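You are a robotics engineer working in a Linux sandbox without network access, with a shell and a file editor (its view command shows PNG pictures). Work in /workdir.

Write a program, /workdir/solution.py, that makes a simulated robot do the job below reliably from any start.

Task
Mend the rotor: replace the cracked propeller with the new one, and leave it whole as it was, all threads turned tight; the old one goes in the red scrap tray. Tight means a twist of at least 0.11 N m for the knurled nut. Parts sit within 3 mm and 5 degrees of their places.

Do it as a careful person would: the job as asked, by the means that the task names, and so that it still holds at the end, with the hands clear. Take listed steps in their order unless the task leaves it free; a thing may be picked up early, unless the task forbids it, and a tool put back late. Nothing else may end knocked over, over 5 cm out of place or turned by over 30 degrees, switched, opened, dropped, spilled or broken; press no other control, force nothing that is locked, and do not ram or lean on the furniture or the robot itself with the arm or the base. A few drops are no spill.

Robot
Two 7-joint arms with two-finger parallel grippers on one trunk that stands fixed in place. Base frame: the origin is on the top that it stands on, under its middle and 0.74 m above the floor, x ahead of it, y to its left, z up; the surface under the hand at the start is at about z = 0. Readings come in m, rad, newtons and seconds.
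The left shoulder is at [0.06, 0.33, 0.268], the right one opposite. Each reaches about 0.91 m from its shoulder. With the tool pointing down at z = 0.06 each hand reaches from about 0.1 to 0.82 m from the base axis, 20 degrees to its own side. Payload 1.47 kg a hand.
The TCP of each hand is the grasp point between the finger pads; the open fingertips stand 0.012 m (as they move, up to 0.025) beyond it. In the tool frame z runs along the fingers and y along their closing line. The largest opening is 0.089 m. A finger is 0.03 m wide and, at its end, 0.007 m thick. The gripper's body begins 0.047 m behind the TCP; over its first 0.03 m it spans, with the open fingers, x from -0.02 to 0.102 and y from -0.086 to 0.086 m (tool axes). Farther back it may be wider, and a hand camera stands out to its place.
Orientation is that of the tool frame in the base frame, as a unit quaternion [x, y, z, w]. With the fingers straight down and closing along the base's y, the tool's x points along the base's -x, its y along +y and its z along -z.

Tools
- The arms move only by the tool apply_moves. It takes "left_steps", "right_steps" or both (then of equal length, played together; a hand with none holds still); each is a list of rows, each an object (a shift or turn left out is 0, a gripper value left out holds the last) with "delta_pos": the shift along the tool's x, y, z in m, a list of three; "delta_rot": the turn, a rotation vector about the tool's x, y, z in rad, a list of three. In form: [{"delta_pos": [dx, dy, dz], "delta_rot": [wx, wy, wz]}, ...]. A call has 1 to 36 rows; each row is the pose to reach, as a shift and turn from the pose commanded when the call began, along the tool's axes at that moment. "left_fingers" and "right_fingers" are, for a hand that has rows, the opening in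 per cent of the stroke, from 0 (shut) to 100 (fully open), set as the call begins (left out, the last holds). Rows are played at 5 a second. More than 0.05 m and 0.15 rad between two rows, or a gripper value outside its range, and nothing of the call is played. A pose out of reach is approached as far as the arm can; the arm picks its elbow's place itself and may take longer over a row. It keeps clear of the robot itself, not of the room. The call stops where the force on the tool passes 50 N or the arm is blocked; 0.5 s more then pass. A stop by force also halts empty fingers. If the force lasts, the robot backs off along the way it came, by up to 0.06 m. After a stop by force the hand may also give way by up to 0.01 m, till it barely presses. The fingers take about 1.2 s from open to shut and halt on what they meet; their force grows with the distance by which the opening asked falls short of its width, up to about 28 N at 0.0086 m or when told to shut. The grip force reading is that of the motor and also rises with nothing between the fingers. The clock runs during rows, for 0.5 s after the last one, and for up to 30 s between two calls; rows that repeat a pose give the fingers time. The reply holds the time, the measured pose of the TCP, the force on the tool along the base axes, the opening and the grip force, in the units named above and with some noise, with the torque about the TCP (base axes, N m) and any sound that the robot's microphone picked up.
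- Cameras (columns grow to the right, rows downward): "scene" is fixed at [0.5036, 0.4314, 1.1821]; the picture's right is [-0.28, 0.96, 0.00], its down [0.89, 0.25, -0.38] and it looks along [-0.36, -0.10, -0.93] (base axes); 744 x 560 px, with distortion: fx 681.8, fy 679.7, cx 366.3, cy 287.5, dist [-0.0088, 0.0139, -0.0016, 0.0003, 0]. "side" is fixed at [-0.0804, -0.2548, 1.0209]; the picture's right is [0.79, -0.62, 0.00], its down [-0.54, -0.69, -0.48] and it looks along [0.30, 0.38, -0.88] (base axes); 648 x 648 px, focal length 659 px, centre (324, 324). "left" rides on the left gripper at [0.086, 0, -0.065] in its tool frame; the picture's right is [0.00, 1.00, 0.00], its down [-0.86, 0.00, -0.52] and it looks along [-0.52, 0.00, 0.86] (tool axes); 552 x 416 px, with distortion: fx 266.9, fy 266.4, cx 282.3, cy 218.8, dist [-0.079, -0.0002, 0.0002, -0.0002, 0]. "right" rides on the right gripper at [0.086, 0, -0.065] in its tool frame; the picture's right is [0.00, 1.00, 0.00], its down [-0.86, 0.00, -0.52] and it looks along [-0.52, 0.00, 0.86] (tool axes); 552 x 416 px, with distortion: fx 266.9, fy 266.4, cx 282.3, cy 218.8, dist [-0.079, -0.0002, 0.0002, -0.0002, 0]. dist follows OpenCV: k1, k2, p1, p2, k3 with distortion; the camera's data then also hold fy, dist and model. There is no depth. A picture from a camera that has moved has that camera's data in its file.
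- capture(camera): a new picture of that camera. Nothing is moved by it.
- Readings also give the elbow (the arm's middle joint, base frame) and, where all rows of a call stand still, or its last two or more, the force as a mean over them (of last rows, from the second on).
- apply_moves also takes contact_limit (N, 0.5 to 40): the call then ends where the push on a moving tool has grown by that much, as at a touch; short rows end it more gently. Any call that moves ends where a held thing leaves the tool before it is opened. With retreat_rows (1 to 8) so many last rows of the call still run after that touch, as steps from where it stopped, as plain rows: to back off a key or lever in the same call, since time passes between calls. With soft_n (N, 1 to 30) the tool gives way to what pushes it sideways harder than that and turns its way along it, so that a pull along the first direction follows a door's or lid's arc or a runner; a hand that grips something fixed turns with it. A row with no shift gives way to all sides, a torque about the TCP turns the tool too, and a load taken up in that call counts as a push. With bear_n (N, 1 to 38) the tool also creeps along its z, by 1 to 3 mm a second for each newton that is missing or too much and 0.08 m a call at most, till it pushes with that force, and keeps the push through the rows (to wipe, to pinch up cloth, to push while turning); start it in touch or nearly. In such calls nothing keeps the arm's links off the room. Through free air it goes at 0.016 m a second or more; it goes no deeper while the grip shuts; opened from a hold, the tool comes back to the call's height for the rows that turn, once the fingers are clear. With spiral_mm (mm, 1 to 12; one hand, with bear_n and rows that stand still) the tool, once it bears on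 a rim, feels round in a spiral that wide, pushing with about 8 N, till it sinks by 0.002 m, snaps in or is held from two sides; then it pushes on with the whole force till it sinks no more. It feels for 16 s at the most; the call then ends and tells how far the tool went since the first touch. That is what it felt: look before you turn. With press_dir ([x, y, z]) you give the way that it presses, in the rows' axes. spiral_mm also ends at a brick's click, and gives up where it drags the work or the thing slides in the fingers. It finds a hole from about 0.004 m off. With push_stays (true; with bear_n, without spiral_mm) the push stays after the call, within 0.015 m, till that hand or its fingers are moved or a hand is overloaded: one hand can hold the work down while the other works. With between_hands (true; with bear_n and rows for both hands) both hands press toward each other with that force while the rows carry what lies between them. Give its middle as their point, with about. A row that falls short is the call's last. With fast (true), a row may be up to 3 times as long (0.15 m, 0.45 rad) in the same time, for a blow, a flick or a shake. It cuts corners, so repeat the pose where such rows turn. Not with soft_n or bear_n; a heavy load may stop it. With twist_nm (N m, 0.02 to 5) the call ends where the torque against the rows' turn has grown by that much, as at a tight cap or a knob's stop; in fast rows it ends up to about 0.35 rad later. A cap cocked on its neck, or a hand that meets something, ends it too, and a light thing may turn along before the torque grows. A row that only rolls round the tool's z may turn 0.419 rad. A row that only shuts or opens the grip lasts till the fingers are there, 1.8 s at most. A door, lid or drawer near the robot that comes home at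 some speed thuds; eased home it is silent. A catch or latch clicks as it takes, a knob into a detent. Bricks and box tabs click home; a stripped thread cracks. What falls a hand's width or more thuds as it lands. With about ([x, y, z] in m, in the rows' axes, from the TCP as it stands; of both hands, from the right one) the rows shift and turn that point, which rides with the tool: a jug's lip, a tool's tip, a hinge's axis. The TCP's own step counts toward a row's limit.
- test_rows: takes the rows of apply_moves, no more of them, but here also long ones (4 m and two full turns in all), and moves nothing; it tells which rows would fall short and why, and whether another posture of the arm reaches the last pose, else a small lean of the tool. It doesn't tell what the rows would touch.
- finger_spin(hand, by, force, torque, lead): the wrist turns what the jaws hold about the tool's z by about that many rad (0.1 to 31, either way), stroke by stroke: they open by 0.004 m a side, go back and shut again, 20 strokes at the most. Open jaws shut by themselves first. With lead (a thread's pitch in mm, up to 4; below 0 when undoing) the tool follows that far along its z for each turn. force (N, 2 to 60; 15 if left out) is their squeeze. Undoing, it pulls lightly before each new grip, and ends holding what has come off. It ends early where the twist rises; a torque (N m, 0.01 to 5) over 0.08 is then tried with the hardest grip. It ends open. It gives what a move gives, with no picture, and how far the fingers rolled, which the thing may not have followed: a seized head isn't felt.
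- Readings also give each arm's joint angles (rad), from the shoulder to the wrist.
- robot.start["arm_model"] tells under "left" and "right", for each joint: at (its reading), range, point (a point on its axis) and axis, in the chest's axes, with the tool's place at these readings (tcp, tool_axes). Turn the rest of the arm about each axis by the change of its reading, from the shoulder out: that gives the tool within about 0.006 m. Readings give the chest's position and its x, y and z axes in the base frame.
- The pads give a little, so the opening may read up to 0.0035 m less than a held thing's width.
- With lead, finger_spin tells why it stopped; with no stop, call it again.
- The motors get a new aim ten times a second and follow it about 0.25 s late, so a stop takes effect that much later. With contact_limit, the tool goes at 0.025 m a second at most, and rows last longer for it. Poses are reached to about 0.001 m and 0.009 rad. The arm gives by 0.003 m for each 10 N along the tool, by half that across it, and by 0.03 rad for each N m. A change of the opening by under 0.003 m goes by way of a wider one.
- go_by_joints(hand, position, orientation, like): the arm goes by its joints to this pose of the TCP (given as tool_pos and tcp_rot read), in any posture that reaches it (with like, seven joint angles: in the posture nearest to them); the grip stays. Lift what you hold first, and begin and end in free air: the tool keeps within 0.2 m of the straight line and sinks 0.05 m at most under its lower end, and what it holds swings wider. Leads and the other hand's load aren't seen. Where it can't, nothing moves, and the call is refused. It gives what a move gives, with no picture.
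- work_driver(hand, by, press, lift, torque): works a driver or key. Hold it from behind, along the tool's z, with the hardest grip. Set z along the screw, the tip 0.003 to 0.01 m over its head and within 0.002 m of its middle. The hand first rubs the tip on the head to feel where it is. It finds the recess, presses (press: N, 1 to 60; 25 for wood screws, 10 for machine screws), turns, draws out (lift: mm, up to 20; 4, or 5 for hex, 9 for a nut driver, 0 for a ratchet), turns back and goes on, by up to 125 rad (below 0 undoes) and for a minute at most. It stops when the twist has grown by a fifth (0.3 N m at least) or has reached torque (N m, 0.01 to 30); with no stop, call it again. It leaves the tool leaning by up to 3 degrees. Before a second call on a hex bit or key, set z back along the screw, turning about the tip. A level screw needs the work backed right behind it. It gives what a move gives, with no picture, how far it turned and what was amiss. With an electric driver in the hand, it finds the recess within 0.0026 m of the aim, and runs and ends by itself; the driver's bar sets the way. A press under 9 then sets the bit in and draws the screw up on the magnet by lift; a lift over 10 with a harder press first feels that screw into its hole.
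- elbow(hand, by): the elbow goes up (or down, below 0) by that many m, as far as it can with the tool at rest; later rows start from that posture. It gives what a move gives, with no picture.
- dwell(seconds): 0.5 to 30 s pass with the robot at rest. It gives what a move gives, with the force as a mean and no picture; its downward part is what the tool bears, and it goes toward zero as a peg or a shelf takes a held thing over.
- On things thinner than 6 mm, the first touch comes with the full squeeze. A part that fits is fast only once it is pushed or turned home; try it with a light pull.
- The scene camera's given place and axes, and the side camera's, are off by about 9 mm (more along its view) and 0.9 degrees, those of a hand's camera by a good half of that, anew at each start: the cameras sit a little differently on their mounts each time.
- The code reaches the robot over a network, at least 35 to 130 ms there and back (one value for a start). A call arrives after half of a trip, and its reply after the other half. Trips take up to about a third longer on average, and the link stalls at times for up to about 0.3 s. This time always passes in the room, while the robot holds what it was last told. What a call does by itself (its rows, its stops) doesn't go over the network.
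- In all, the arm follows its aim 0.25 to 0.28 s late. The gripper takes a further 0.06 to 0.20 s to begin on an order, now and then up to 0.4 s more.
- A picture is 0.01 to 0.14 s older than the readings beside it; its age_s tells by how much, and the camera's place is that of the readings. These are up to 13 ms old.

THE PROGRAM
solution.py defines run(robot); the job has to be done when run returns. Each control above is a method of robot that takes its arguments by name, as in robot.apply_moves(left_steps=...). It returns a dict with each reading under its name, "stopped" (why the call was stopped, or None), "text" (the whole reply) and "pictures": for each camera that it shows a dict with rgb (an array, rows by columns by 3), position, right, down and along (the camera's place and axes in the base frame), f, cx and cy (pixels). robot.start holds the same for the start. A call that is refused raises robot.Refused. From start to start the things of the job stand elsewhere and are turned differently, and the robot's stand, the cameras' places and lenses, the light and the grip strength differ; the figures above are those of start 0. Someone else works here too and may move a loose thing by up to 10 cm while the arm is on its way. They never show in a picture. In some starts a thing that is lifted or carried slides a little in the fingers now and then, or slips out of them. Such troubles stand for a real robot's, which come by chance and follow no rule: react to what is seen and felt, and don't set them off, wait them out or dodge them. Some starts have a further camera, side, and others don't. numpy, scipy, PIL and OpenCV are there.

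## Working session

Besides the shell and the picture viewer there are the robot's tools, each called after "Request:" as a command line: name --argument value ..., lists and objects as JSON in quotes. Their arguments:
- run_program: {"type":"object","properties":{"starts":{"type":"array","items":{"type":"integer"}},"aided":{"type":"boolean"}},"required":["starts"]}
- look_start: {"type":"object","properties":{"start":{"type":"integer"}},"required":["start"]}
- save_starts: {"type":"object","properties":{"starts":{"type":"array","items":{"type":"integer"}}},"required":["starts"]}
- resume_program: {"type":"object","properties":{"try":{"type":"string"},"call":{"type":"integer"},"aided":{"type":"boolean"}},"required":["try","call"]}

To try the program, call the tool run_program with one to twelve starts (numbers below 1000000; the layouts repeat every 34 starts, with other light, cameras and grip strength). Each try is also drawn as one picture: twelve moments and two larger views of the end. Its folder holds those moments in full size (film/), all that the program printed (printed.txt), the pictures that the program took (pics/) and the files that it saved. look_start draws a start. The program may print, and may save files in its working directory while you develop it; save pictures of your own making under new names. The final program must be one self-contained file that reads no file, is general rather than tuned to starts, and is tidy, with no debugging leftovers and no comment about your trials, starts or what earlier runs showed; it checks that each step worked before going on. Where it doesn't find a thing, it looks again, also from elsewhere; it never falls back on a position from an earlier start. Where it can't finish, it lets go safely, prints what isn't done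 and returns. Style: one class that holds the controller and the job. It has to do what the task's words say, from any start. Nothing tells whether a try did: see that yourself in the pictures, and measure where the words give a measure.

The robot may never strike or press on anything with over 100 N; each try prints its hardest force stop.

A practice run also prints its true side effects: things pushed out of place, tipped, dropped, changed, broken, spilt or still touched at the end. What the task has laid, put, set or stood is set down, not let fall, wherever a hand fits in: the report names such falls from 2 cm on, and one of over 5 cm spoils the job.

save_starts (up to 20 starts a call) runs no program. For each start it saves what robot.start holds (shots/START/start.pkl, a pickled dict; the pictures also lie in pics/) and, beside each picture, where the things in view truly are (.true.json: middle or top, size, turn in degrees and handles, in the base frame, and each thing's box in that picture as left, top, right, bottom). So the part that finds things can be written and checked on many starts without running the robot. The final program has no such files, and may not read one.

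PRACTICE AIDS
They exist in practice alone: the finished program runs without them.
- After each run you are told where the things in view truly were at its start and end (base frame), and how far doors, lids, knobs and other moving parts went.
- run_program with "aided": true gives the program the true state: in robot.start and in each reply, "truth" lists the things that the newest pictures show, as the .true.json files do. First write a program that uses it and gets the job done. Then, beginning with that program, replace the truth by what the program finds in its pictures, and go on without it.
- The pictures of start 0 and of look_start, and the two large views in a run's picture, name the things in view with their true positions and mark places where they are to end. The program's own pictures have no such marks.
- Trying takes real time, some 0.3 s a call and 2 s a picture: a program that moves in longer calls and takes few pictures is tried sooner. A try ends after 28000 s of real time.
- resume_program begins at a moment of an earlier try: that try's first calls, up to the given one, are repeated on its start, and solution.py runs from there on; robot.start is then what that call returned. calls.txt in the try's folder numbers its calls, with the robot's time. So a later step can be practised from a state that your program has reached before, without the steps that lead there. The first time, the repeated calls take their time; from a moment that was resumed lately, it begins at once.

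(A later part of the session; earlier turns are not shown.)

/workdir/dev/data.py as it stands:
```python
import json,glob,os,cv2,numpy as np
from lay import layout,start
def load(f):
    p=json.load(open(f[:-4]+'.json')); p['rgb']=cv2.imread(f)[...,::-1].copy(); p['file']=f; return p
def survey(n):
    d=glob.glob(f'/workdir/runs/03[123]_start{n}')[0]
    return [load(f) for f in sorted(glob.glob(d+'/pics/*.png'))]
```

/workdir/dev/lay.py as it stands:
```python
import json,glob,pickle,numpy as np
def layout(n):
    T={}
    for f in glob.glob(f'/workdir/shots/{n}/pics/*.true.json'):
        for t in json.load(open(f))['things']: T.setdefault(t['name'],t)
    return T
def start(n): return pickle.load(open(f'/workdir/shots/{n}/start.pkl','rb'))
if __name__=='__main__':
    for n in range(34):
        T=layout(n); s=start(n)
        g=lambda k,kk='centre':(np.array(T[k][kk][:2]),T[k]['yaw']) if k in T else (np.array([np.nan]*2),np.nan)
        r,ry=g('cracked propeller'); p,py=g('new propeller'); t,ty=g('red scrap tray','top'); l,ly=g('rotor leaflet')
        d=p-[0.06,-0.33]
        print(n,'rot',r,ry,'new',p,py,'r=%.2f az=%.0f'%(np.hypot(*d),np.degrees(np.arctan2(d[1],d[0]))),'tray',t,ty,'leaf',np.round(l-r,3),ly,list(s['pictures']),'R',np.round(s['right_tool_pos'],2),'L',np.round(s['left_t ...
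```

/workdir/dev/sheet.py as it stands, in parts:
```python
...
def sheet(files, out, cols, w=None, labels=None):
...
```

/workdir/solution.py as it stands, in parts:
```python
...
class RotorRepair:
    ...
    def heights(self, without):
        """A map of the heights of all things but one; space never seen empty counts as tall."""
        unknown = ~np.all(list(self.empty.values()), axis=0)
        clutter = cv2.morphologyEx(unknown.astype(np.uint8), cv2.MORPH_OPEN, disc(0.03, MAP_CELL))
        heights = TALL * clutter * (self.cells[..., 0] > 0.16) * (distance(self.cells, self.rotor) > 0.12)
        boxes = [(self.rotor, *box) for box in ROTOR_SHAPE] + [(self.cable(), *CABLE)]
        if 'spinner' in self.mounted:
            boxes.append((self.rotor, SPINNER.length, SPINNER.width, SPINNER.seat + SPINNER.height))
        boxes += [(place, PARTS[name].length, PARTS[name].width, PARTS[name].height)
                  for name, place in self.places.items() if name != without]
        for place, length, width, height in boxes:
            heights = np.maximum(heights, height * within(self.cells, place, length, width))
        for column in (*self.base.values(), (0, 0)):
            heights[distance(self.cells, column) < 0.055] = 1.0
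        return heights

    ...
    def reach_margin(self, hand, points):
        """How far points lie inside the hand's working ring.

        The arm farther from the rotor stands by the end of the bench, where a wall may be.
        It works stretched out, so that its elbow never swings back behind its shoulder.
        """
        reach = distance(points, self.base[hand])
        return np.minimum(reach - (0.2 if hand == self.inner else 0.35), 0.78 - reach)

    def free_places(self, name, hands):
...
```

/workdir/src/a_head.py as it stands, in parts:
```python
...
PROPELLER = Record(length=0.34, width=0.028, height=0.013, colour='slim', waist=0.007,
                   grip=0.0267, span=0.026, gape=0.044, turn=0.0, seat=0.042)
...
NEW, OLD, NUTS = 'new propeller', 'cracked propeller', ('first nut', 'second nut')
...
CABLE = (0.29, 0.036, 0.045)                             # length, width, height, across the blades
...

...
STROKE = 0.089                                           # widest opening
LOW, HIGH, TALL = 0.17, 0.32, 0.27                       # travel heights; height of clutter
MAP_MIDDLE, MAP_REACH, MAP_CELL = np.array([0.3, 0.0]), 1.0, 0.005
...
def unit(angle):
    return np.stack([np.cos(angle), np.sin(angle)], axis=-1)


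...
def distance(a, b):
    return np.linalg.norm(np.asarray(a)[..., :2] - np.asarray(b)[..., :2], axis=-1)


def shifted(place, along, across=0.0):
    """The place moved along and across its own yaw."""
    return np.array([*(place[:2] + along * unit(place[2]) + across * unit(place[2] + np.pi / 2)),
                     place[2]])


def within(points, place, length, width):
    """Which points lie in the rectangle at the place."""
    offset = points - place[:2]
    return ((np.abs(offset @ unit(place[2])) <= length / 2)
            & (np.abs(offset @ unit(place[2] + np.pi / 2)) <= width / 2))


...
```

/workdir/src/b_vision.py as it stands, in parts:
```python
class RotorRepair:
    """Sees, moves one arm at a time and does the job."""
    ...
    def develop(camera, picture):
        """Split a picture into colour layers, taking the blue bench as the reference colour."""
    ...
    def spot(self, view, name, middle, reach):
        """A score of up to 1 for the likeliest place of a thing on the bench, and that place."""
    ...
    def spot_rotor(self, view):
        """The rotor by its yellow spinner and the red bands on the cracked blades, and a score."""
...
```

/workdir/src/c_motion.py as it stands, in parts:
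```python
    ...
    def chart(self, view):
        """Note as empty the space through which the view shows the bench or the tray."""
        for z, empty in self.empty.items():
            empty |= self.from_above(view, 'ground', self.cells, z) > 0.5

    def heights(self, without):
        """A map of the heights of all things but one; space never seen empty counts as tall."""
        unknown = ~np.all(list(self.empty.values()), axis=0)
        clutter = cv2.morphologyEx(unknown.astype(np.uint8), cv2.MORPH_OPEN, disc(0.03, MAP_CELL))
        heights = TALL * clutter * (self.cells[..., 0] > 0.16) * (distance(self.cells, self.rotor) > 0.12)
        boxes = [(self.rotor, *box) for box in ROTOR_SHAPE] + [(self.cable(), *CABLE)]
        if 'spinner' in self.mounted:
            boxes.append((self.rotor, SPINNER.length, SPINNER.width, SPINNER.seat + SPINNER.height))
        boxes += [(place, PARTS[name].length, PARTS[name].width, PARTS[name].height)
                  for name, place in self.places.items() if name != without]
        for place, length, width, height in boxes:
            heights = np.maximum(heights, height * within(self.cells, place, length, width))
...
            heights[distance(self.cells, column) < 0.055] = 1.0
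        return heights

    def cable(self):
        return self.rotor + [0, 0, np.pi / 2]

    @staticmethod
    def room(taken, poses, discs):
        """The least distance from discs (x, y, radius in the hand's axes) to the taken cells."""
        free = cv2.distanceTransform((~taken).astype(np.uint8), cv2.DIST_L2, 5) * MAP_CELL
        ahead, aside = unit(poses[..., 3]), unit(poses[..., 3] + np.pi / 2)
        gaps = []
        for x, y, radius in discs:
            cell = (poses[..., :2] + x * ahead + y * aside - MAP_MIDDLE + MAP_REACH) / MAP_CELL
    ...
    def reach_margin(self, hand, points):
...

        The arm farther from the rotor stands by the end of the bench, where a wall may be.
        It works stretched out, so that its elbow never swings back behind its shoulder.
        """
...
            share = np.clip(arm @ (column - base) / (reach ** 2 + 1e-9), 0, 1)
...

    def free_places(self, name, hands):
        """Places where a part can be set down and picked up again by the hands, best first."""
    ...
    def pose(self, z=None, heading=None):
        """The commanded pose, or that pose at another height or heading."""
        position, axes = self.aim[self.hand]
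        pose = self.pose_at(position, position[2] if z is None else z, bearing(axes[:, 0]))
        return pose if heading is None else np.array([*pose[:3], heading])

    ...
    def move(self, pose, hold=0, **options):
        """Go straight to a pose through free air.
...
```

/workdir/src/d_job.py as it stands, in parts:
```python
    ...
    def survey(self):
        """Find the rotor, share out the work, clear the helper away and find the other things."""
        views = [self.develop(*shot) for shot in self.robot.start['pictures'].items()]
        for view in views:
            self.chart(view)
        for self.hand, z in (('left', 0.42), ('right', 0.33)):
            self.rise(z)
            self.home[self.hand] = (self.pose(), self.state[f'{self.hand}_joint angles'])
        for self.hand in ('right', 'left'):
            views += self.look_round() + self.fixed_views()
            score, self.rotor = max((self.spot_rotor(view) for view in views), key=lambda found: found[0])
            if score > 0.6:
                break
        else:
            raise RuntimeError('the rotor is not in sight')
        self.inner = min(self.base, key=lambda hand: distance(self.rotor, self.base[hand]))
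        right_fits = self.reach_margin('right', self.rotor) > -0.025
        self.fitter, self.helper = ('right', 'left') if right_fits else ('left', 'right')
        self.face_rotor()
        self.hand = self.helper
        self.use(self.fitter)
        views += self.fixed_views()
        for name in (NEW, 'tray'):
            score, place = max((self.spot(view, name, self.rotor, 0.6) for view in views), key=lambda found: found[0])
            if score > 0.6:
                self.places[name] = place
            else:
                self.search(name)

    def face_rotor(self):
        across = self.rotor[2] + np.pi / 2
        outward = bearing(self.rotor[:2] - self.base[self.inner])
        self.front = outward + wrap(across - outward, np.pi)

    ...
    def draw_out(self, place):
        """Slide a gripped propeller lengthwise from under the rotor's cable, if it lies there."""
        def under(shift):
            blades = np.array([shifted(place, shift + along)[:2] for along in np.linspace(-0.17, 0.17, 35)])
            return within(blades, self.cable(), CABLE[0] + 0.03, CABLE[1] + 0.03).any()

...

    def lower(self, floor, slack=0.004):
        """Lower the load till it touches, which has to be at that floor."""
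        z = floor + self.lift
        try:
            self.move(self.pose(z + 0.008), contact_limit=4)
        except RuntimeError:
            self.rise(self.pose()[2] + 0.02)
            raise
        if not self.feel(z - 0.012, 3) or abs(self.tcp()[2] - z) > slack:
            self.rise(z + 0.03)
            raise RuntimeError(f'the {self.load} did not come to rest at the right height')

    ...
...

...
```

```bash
        self.fingers(NUT_GAPE)

    def screw_on(self, name):
        if name not in self.mounted:
            self.take(name, self.fitter)
            least, most = self.reach_nut(name)
            self.start_thread(name, least, most)
        else:
            self.rise()
            self.fingers(NUT_GAPE)
            least, most = self.reach_nut(name)
        start = np.array([*self.stud(name), NUT_GRIP, most])
        self.move(self.pose(max(self.pose()[2], 0.106)), hold=2)
        self.move(np.array([*start[:2], *self.pose()[2:]]), hold=2)
        for _ in range(int(9 * 2 * np.pi / (most - least))):
            self.roll(start, wait=3, opening=NUT_GAPE)
            self.grip_nut(name)
            if not self.roll(self.pose(heading=least), twist_nm=0.08):
                break
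        self.roll(start, wait=3, opening=NUT_GAPE)
        if not any(self.spin(min(1.5, most - least), 30, TIGHT) for _ in range(1)):
            raise RuntimeError(f'the {name} does not get tight')
        self.rise()
        self.look()

    # The job

    def take_off(self, name):
        if name in self.mounted:
            (self.unscrew if name in NUTS else self.lift_off)(name)
            self.rise()
        else:
            self.pick_up(name)
        if name != OLD:
            self.park([self.fitter])
        elif self.reach_margin(self.fitter, self.places['tray']) < 0:
            self.park(self.base)

    def make_room(self):
        """Keep a place free where the old propeller can go from one hand to the other."""
        if self.reach_margin(self.fitter, self.places['tray']) < 0:
            self.places[OLD] = self.free_places(OLD, self.base)[0]

    def scrap(self):
        """Lay the old propeller in the tray, which is looked at crosswise so that both ends show."""
        reaches = self.reach_margin(self.fitter, self.places['tray']) >= 0
        self.take(OLD, self.fitter if reaches else self.helper)
        tray = self.places['tray']
        poses = np.array([self.pose_at(tray[:2] + back * unit(heading), LOW, heading)
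                          for back, heading in product((0, 0.05, 0.1), tray[2] + np.array([0.5, -0.5]) * np.pi)])
        self.approach(poses[np.argsort(-np.minimum(self.clearance(poses), 0.03), kind='stable')])
        tray = self.see_below('tray')
        self.approach(self.grips(OLD, tray, TRAY.floor))
        self.line_up(tray, TRAY.height)
        self.lower(TRAY.floor)
        self.release()
        self.places[OLD] = tray
        self.move(self.pose(0.08), hold=2)
        place = self.measure(self.look(), OLD, tray, TRAY.floor)
        tips = None if place is None else np.array([shifted(place, side * PROPELLER.length / 2)[:2] for side in (-1, 1)])
        if tips is None or not within(tips, tray, TRAY.length, TRAY.width).all():
            raise RuntimeError('the old propeller does not lie in the tray')
        self.rise()

    def persist(self, step, *arguments):
        """Do a step, starting it over after each setback."""
        for _ in range(TRIES - 1):
            try:
                return step(*arguments)
            except (RuntimeError, self.robot.Refused) as setback:
                print(f'Trying again: {setback}.')
        return step(*arguments)

    def steps(self):
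        return [('find the rotor, the new propeller and the tray', self.survey),
                ('measure the rotor', self.gauge_rotor),
                ('make room on the bench', self.make_room),
                ('take off the spinner', self.take_off, 'spinner'),
                ('measure the studs', self.gauge_studs),
                *((f'take off the {name}', self.take_off, name) for name in (*NUTS, 'plate', OLD)),
                ('scrap the cracked propeller', self.scrap),
                *((f'fit the {name}', self.fit, name) for name in (NEW, 'plate')),
                *((f'tighten the {name}', self.screw_on, name) for name in NUTS),
                ('fit the spinner', self.fit, 'spinner')]

    def let_go(self):
        if self.load:
            self.park([self.hand])
        self.rise(0.24)

    def run(self):
        steps = self.steps()
        try:
            while steps:
                self.persist(*steps[0][1:])
                steps.pop(0)
        except (RuntimeError, self.robot.Refused) as failure:
            print(f'Stopped: {failure}. Not done: {"; ".join(step[0] for step in steps)}.')
        else:
            print('The rotor is mended and the cracked propeller lies in the scrap tray.')
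        self.let_go()


def run(robot):
    RotorRepair(robot).run()
EOF
sed -i "s/^TIGHT = /NUT_GAPE = 0.0303                                        # opening that clears the other nut\nTIGHT = /" a_head.py
cat > harness.py <<'EOF'


# ---- development harness (not part of the final program)
import json as _json, time as _time, traceback as _tb, pickle as _pickle
np.set_printoptions(precision=4, suppress=True, linewidth=250)
_LOG = open('log.txt', 'w', buffering=1)
def _log(*a): print(*a, file=_LOG)
def _f(v):
    if isinstance(v, np.ndarray): return np.array2string(v, threshold=12).replace('\n', '') if v.size <= 12 else f'<{v.shape}>'
    if isinstance(v, float): return f'{v:.4f}'
    if isinstance(v, (list, tuple)): return '[' + ','.join(_f(x) for x in v[:6]) + ']'
    if isinstance(v, Record): return getattr(v, 'camera', None) or getattr(v, 'colour', '')
    if callable(v): return getattr(v, '__name__', 'fn')
    if isinstance(v, dict): return str(list(v))
    return str(v)
class _Proxy:
    def __init__(s, r):
        s._r = r; s.start = r.start; s.Refused = r.Refused; s.n = 0; s.truth = r.start.get('truth', []); s.t = 0
    def __getattr__(s, name):
        fn = getattr(s._r, name)
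        def call(**kw):
            s.n += 1
            try: r = fn(**kw)
            except s.Refused as e:
                _log(f'#{s.n} {name} REFUSED {e}'); raise
            h = kw.get('hand') or ('left' if 'left_steps' in kw else 'right')
            ex = [l[:260] for l in r['text'].split('\n') if not l.startswith(('left_', 'right_', 'chest', 't:', 'hardest', 'stops so'))]
            o = {k: v for k, v in kw.items() if not k.endswith('steps') and k not in ('hand', 'orientation', 'like')}
            if name == 'capture':
                s.truth = r.get('truth', [])
                _log(f'#{s.n} capture {kw["camera"]}')
                if s.truth: _log('   T', _json.dumps([[t['name'], t.get('centre') or t.get('top'), t.get('yaw'), t.get('tilt')] for t in s.truth if t['name'] not in ('rotor leaflet', 'notepad')]))
            elif name == 'test_rows':
                if 'every row is in reach' not in r['text']: _log(f'#{s.n} test_rows', ex[:2])
            else:
                s.t = r['t']; R = Rotation.from_quat(r[h + '_tcp_rot']).as_matrix()
                _log(f'#{s.n} t={r["t"]:.0f} {name[:5]} {h[0]} n={len(kw.get(h + "_steps", []))}', o or '', r[h + '_tool_pos'], f'psi {np.degrees(bearing(R[:, 0])):.1f}', 'F', r[h + '_wrist_force'], 'Mz', r[h + '_moment'][2], 'op', r[h + '_opening'], ex or '')
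            return r
        return call
def _trace(cls, names):
    for name in names:
        def make(fn, name):
            def wrapped(self, *a, **k):
                if name in _ENTER: _log(f'>> {name}', *[_f(x) for x in a])
                try: r = fn(self, *a, **k)
                except Exception as e:
                    if not getattr(e, 'told', 0):
                        e.told = 1; _log(f'!! {name}: {type(e).__name__} {e}')
                    raise
                if name not in _ENTER: _log(f'   = {name}', *[_f(x) for x in a], '->', _f(r))
                if name == 'calibrate': _log('   mount', self.mount[self.hand] * 1000)
                if name == 'in_hand': _log('   offset', _f((r[:2] - self.tcp()[:2]) @ pointing_down(self.pose()[3])[:2, :2] * 1000), 'lift', _f(self.lift))
                return r
            return wrapped
        if hasattr(cls, name): setattr(cls, name, make(getattr(cls, name), name))
_ENTER = 'survey gauge_rotor make_room take_off gauge_studs scrap fit screw_on pick_up park use search unscrew lift_off start_thread draw_out grasp lower tighten upright inspect'.split()
_trace(RotorRepair, _ENTER + 'measure spot spot_rotor calibrate in_hand free_places reach_nut hole_pair'.split())
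_persist = RotorRepair.persist
def _saving(self, step, *a):
    r = _persist(self, step, *a)
    d = {k: v for k, v in self.__dict__.items() if k not in ('robot', 'cells', 'state')}
    d['start'] = {k: v for k, v in self.robot.start.items() if k != 'pictures'}; d['cams'] = list(self.robot.start['pictures'])
    d['empty'] = {z: np.packbits(e) for z, e in self.empty.items()}
    self.robot.k = getattr(self.robot, '__dict__').get('k', 0) + 1
    _pickle.dump(d, open(f'state{self.robot.k:02d}_{self.robot.n}.pkl', 'wb'))
    if self.robot.k >= STOP_AFTER: raise SystemError('stop')
    return r
RotorRepair.persist = _saving
STOP_AFTER = 99
def run(robot):
    p = _Proxy(robot); t = _time.time(); c = _time.process_time()
    try: RotorRepair(p).run()
    except SystemError: pass
    except Exception: print(_tb.format_exc()[-700:]); _log(_tb.format_exc())
    print(f'calls {p.n} sim {p.t:.0f} real {_time.time() - t:.0f} cpu {_time.process_time() - c:.0f}')
EOF
cat > build.sh <<'EOF'
#!/bin/bash
# build.sh final | dev [extra line]
cd /workdir/src
cat a_head.py b_vision.py c_motion.py d_job.py > ../solution.py
if [ "$1" != final ]; then cat harness.py >> ../solution.py; echo "$2" >> ../solution.py; fi
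python3 -m py_compile ../solution.py && wc -l ../solution.py
EOF
chmod +x build.sh; ./build.sh dev "STOP_AFTER=5"; head -12 ../runs/031_start9/calls.txt | cut -c1-150; grep -n "hardest\|stops so" ../runs/029_start1/printed.txt | head -3
```

```text
1117 ../solution.py
1 1.4 s apply_moves
2 4.2 s apply_moves
3 4.3 s capture
4 6.1 s apply_moves
5 6.1 s capture
6 9.5 s apply_moves
7 9.6 s capture
8 13.0 s apply_moves
9 13.1 s capture
10 16.5 s apply_moves
11 16.6 s capture
12 16.7 s capture
```

```bash
cd /workdir/dev; cat > t3.py <<'EOF'
import sys,time,types
from data import *; from sheet import *
exec(''.join(open('../src/'+f).read() for f in('a_head.py','b_vision.py','c_motion.py','d_job.py')))
np.set_printoptions(precision=2,suppress=True,linewidth=200)
def draw(j,extra=()):
    H=j.heights(None); im=cv2.applyColorMap((np.clip(H/0.3,0,1)**0.5*255).astype(np.uint8),cv2.COLORMAP_JET); im[(H==0)&~j.empty[0.0]]=(90,90,90); im[(H==0)&j.empty[0.0]]=(255,220,200)
    for q in extra: cv2.polylines(im,[((q-MAP_MIDDLE+1)[:,::-1]*200).astype(np.int32)],True,(255,255,255))
    return im[100:270,40:400][::-1,::-1].copy()
if __name__=='__main__':
  ims=[]
  for n in range(34):
    j=RotorRepair(types.SimpleNamespace(start=start(n))); T=layout(n)
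    P=survey(n); V=[j.develop(os.path.basename(p['file'])[4:-4],p) for p in P]
    for v in V: j.chart(v)
    R=[j.spot_rotor(v) for v in V[:10]]; c=T['cracked propeller']
    bad=[round(s,2) for s,p in R if p is not None and distance(p,c['centre'])>0.05]
    g=lambda t,k='centre':np.array([*T[t][k][:2],np.radians(T[t]['yaw'])])
    j.rotor=g('cracked propeller'); j.places={NEW:g('new propeller'),'tray':g('red scrap tray','top')}
    j.inner=min(j.base,key=lambda h:distance(j.rotor,j.base[h])); j.fitter=j.hand='right'; j.face_rotor(); t=time.time()
    try:
        j.make_room()
        for name in('spinner',*NUTS,'plate'): j.places[name]=j.free_places(name,['right'])[0]; j.mounted.discard(name)
    except RuntimeError as e: print(n,e)
    if bad and max(bad)>0.3: print(n,'false rotor',bad,'best',round(max(s for s,p in R),2))
    ex=[]
    if 'rotor leaflet' in T: L=g('rotor leaflet'); ex=[np.array([shifted(L,a*0.21,b*0.0965)[:2] for a,b in((1,1),(1,-1),(-1,-1),(-1,1))])]
    ims.append(draw(j,ex))
  print(time.time()-t)
  sheet(ims,'/tmp/a.png',4,480,list(range(34)))
EOF
timeout 550 python3 -u t3.py
```

```text
0.777087926864624
```

View /tmp/a.png

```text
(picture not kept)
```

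```bash
cd /workdir/src; python3 - <<'EOF'
s=open('c_motion.py').read()
s=s.replace('''        """How far points lie inside the hand's working ring.

        The arm farther from the rotor stands by the end of the bench, where a wall may be.
        It works stretched out, so that its elbow never swings back behind its shoulder.
        """
        reach = distance(points, self.base[hand])
        return np.minimum(reach - (0.2 if hand == self.inner else 0.35), 0.78 - reach)
''','''        """How far points lie inside the hand's working ring and clear of the robot's columns.

        The arm farther from the rotor stands by the end of the bench, where a wall may be.
        It works stretched out, so that its elbow never swings back behind its shoulder.
        """
        base = self.base[hand]
        arm = np.asarray(points)[..., :2] - base
        reach = np.linalg.norm(arm, axis=-1)
        margins = [reach - (0.2 if hand == self.inner else 0.35), 0.78 - reach]
        for column in (MAST, *(self.base[other] for other in self.base if other != hand)):
            share = np.clip(arm @ (column - base) / reach ** 2, 0, 1)
            margins.append(distance(base + share[..., None] * arm, column) - 0.11)
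        return np.min(margins, axis=0)
''').replace("for column in (*self.base.values(), (0, 0)):","for column in (MAST, *self.base.values()):")
s=s.replace("arm @ (column - base) / reach ** 2","arm @ (column - base) / (reach ** 2 + 1e-9)")
open('c_motion.py','w').write(s)
s=open('a_head.py').read()
s=s.replace("STROKE = 0.089 ","MAST = np.zeros(2)                                       # where the trunk stands on the bench\nSTROKE = 0.089 ")
open('a_head.py','w').write(s)
EOF
cd ../dev; sed -i 's/sheet(ims,.\/tmp\/a.png.,4,480/sheet(ims,"\/tmp\/a.png",5,360/' t3.py; timeout 550 python3 -u t3.py
```

```text
0.5152735710144043
```

View /tmp/a.png

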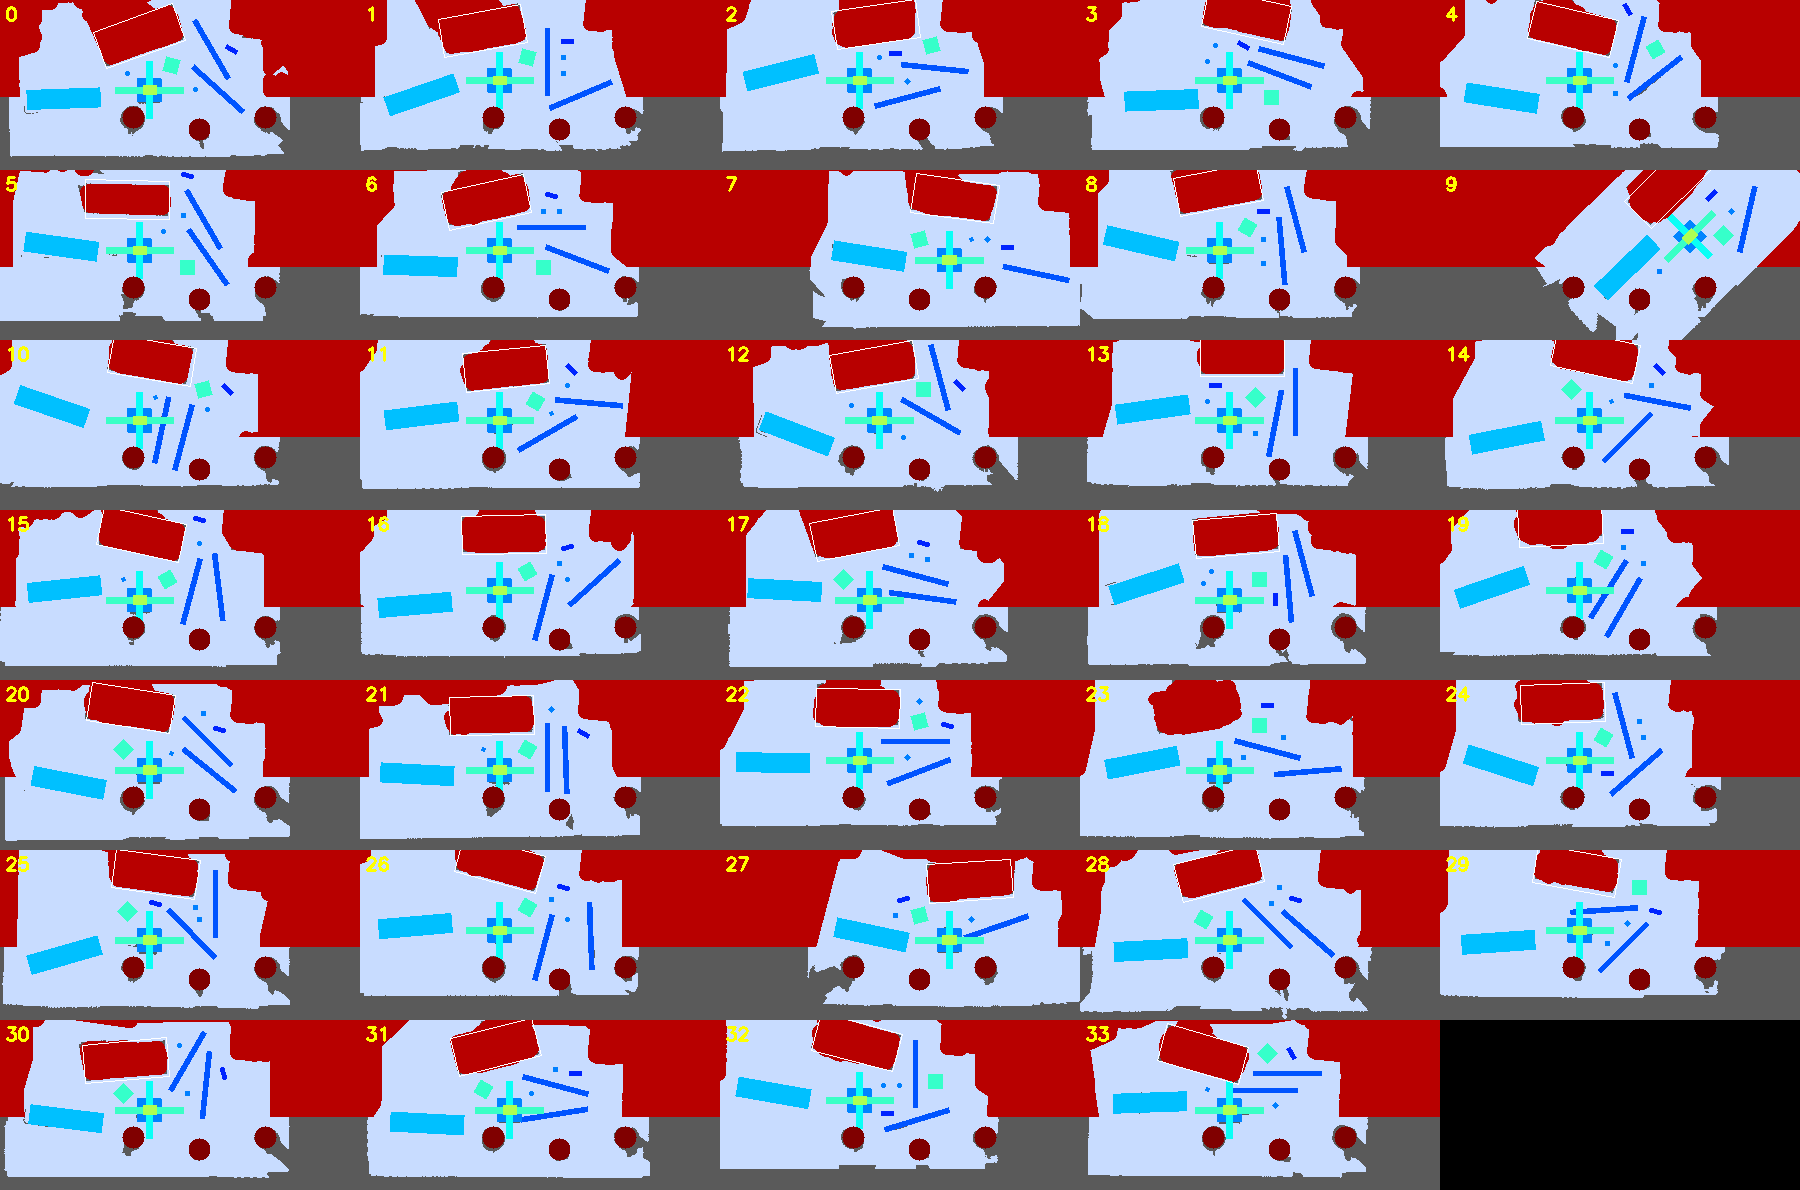

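```bash
cd /workdir/src; python3 - <<'EOF'
s=open('c_motion.py').read()
s=s.replace('''        for place, length, width, height in boxes:
''','''        if NEW in self.places and without != NEW:
            boxes.append((self.drawn_out(self.places[NEW]), PROPELLER.length, PROPELLER.width, PROPELLER.height))
        for place, length, width, height in boxes:
''').replace('''        return self.rotor + [0, 0, np.pi / 2]
''','''        return self.rotor + [0, 0, np.pi / 2]

    def drawn_out(self, place):
        """A propeller's place, moved lengthwise till it no longer lies under the rotor's cable."""
        blades = np.linspace(-0.5, 0.5, 35)[:, None] * PROPELLER.length * unit(place[2])
        places = (shifted(place, 0.01 * step) for step in sorted(range(-20, 21), key=abs))
        return next((moved for moved in places
                     if not within(moved[:2] + blades, self.cable(), CABLE[0] + 0.03, CABLE[1] + 0.02).any()), place)
''')
open('c_motion.py','w').write(s)
s=open('d_job.py').read()
a=s.index('        def under(shift):'); b=s.index('    def lower(')
s=s[:a]+'''        shift = self.drawn_out(place)[:2] - place[:2]
        if shift.any():
            self.move(self.pose() + [0, 0, 0.003, 0])
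            self.move(self.pose() + [*shift, 0, 0], contact_limit=5)

'''+s[b:]
s=s.replace('''            score, place = max((self.spot(view, name, self.rotor, 0.6) for view in views), key=lambda found: found[0])
''','''            found = [(*self.spot(view, name, self.rotor, 0.6), view.camera in self.base) for view in views]
            score, place, _ = max(found, key=lambda entry: entry[0] + 0.04 * entry[2])
''')
open('d_job.py','w').write(s)
EOF
./build.sh dev "STOP_AFTER=5"
```

```text
1130 ../solution.py
```

Request:
run_program --starts '[1,7,9,23]' --aided true

```text
start 1: the program ran to its end; ended at 50 s after 101 calls; force stops 0; side effects: none; picture: runs/034_start1/film.png
truly, at the start (base frame, m): new propeller middle [0.172, -0.106, 0.007], turned -67.0 degrees; clamp plate middle [0.245, 0.3, 0.059], turned -90.0 degrees; spinner middle [0.245, 0.3, 0.091], turned -90.0 degrees; cracked propeller middle [0.245, 0.3, 0.049], turned -90.0 degrees; red scrap tray top [0.173, 0.689, 0.004], turned -71.0 degrees; rotor leaflet middle [0.496, 0.386, 0.133], turned -80.0 degrees
truly, at the end (base frame, m): new propeller middle [0.172, -0.106, 0.007], turned -67.0 degrees; spinner middle [0.245, 0.3, 0.091], turned -90.0 degrees; cracked propeller middle [0.245, 0.3, 0.049], turned -90.0 degrees; red scrap tray top [0.173, 0.689, 0.004], turned -71.0 degrees; rotor leaflet middle [0.496, 0.386, 0.133], turned -80.0 degrees; scrap tray middle [0.173, 0.689, 0.015], turned -71.0 degrees
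Trying again: the right arm cannot get to where it is needed.
Trying again: the right arm cannot get to where it is needed.
Trying again: the right arm cannot get to where it is needed.
Trying again: the right arm cannot get to where it is needed.
Trying again: the right arm cannot get to where it is needed.
Trying again: the right arm cannot get to where it is needed.
Trying again: the right arm cannot get to where it is needed.
Stopped: the right arm cannot get to where it is needed. Not done: measure the rotor; make room on the bench; take off the spinner; measure the studs; take off the first nut; take off the second nut; take off the plate; take off the cracked propeller; scrap the cracked propeller; fit the new propeller; fit the plate; tighten the first nut; tighten the second nut; fit the spinner.
calls 101 sim 49 real 63 cpu 12

start 7: the program ran to its end; ended at 125 s after 138 calls; force stops 0; side effects: none; picture: runs/034_start7/film.png
truly, at the start (base frame, m): new propeller middle [0.13, -0.583, 0.007], turned 78.0 degrees; clamp plate middle [0.195, -0.15, 0.059], turned -90.0 degrees; spinner middle [0.195, -0.15, 0.091], turned -90.0 degrees; cracked propeller middle [0.195, -0.15, 0.049], turned -90.0 degrees; red scrap tray top [0.217, 0.252, 0.004], turned -99.0 degrees; rotor leaflet middle [0.506, -0.175, 0.133], turned -98.0 degrees; notepad middle [0.59, -0.72, 0.004], turned -96.0 degrees
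truly, at the end (base frame, m): new propeller middle [0.13, -0.583, 0.007], turned 78.0 degrees; clamp plate middle [0.195, -0.15, 0.059], turned -90.0 degrees; spinner middle [0.195, -0.15, 0.091], turned -90.0 degrees; cracked propeller middle [0.195, -0.15, 0.049], turned -90.0 degrees; red scrap tray top [0.217, 0.252, 0.004], turned -99.0 degrees; rotor leaflet middle [0.506, -0.175, 0.133], turned -98.0 degrees; notepad middle [0.59, -0.72, 0.004], turned -96.0 degrees
Trying again: it found no way there; nothing moved.
Trying again: it found no way there; nothing moved.
Trying again: it found no way there; nothing moved.
Trying again: it found no way there; nothing moved.
Trying again: it found no way there; nothing moved.
Trying again: it found no way there; nothing moved.
Trying again: it found no way there; nothing moved.
Stopped: it found no way there; nothing moved. Not done: find the rotor, the new propeller and the tray; measure the rotor; make room on the bench; take off the spinner; measure the studs; take off the first nut; take off the second nut; take off the plate; take off the cracked propeller; scrap the cracked propeller; fit the new propeller; fit the plate; tighten the first nut; tighten the second nut; fit the spinner.
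calls 138 sim 124 real 102 cpu 9

start 9: the program ran to its end; ended at 119 s after 138 calls; force stops 0; side effects: none; picture: runs/034_start9/film.png
truly, at the start (base frame, m): new propeller middle [0.401, -0.539, 0.007], turned -13.0 degrees; spinner middle [0.315, -0.251, 0.091], turned -45.0 degrees; cracked propeller middle [0.315, -0.251, 0.049], turned -45.0 degrees; red scrap tray top [0.16, 0.061, 0.004], turned -46.0 degrees; rotor leaflet middle [0.573, -0.139, 0.133], turned -45.0 degrees; scrap tray middle [0.16, 0.061, 0.015], turned -46.0 degrees
truly, at the end (base frame, m): new propeller middle [0.401, -0.539, 0.007], turned -13.0 degrees; spinner middle [0.315, -0.251, 0.091], turned -45.0 degrees; cracked propeller middle [0.315, -0.251, 0.049], turned -45.0 degrees; red scrap tray top [0.16, 0.061, 0.004], turned -46.0 degrees; rotor leaflet middle [0.573, -0.139, 0.133], turned -45.0 degrees
Trying again: it found no way there; nothing moved.
Trying again: it found no way there; nothing moved.
Trying again: it found no way there; nothing moved.
Trying again: it found no way there; nothing moved.
Trying again: it found no way there; nothing moved.
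Trying again: it found no way there; nothing moved.
Trying again: it found no way there; nothing moved.
Stopped: it found no way there; nothing moved. Not done: find the rotor, the new propeller and the tray; measure the rotor; make room on the bench; take off the spinner; measure the studs; take off the first nut; take off the second nut; take off the plate; take off the cracked propeller; scrap the cracked propeller; fit the new propeller; fit the plate; tighten the first nut; tighten the second nut; fit the spinner.
calls 138 sim 119 real 99 cpu 9

start 23: the program ran to its end; ended at 52 s after 100 calls; force stops 0; side effects: none; picture: runs/034_start23/film.png
truly, at the start (base frame, m): new propeller middle [0.189, -0.141, 0.007], turned 95.0 degrees; clamp plate middle [0.195, 0.3, 0.059], turned -90.0 degrees; spinner middle [0.195, 0.3, 0.091], turned -90.0 degrees; cracked propeller middle [0.195, 0.3, 0.049], turned -90.0 degrees; red scrap tray top [0.234, 0.686, 0.004], turned -79.0 degrees; scrap tray middle [0.234, 0.686, 0.015], turned -79.0 degrees
truly, at the end (base frame, m): new propeller middle [0.189, -0.141, 0.007], turned 95.0 degrees; clamp plate middle [0.195, 0.3, 0.059], turned -90.0 degrees; spinner middle [0.195, 0.3, 0.091], turned -90.0 degrees; cracked propeller middle [0.195, 0.3, 0.049], turned -90.0 degrees; red scrap tray top [0.234, 0.686, 0.004], turned -79.0 degrees; scrap tray middle [0.234, 0.686, 0.015], turned -79.0 degrees
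Trying again: the right arm cannot get to where it is needed.
Trying again: the right arm cannot get to where it is needed.
Trying again: the right arm cannot get to where it is needed.
Trying again: the right arm cannot get to where it is needed.
Trying again: the right arm cannot get to where it is needed.
Trying again: the right arm cannot get to where it is needed.
Trying again: the right arm cannot get to where it is needed.
Stopped: the right arm cannot get to where it is needed. Not done: measure the rotor; make room on the bench; take off the spinner; measure the studs; take off the first nut; take off the second nut; take off the plate; take off the cracked propeller; scrap the cracked propeller; fit the new propeller; fit the plate; tighten the first nut; tighten the second nut; fit the spinner.
calls 100 sim 50 real 62 cpu 12
```

```bash
cd /workdir; ls; ls src; wc -l src/*; cat src/build.sh; ls runs | tail -8
```

```text
__pycache__
dev
pics
runs
shots
solution.py
src
start0
a_head.py
b_vision.py
build.sh
c_motion.py
d_job.py
harness.py
   90 src/a_head.py
  212 src/b_vision.py
    6 src/build.sh
  289 src/c_motion.py
  463 src/d_job.py
   75 src/harness.py
 1135 total
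#!/bin/bash
# build.sh final | dev [extra line]
cd /workdir/src
cat a_head.py b_vision.py c_motion.py d_job.py > ../solution.py
if [ "$1" != final ]; then cat harness.py >> ../solution.py; echo "$2" >> ../solution.py; fi
python3 -m py_compile ../solution.py && wc -l ../solution.py
033_start25
033_start28
033_start31
033_start32
034_start1
034_start23
034_start7
034_start9
```

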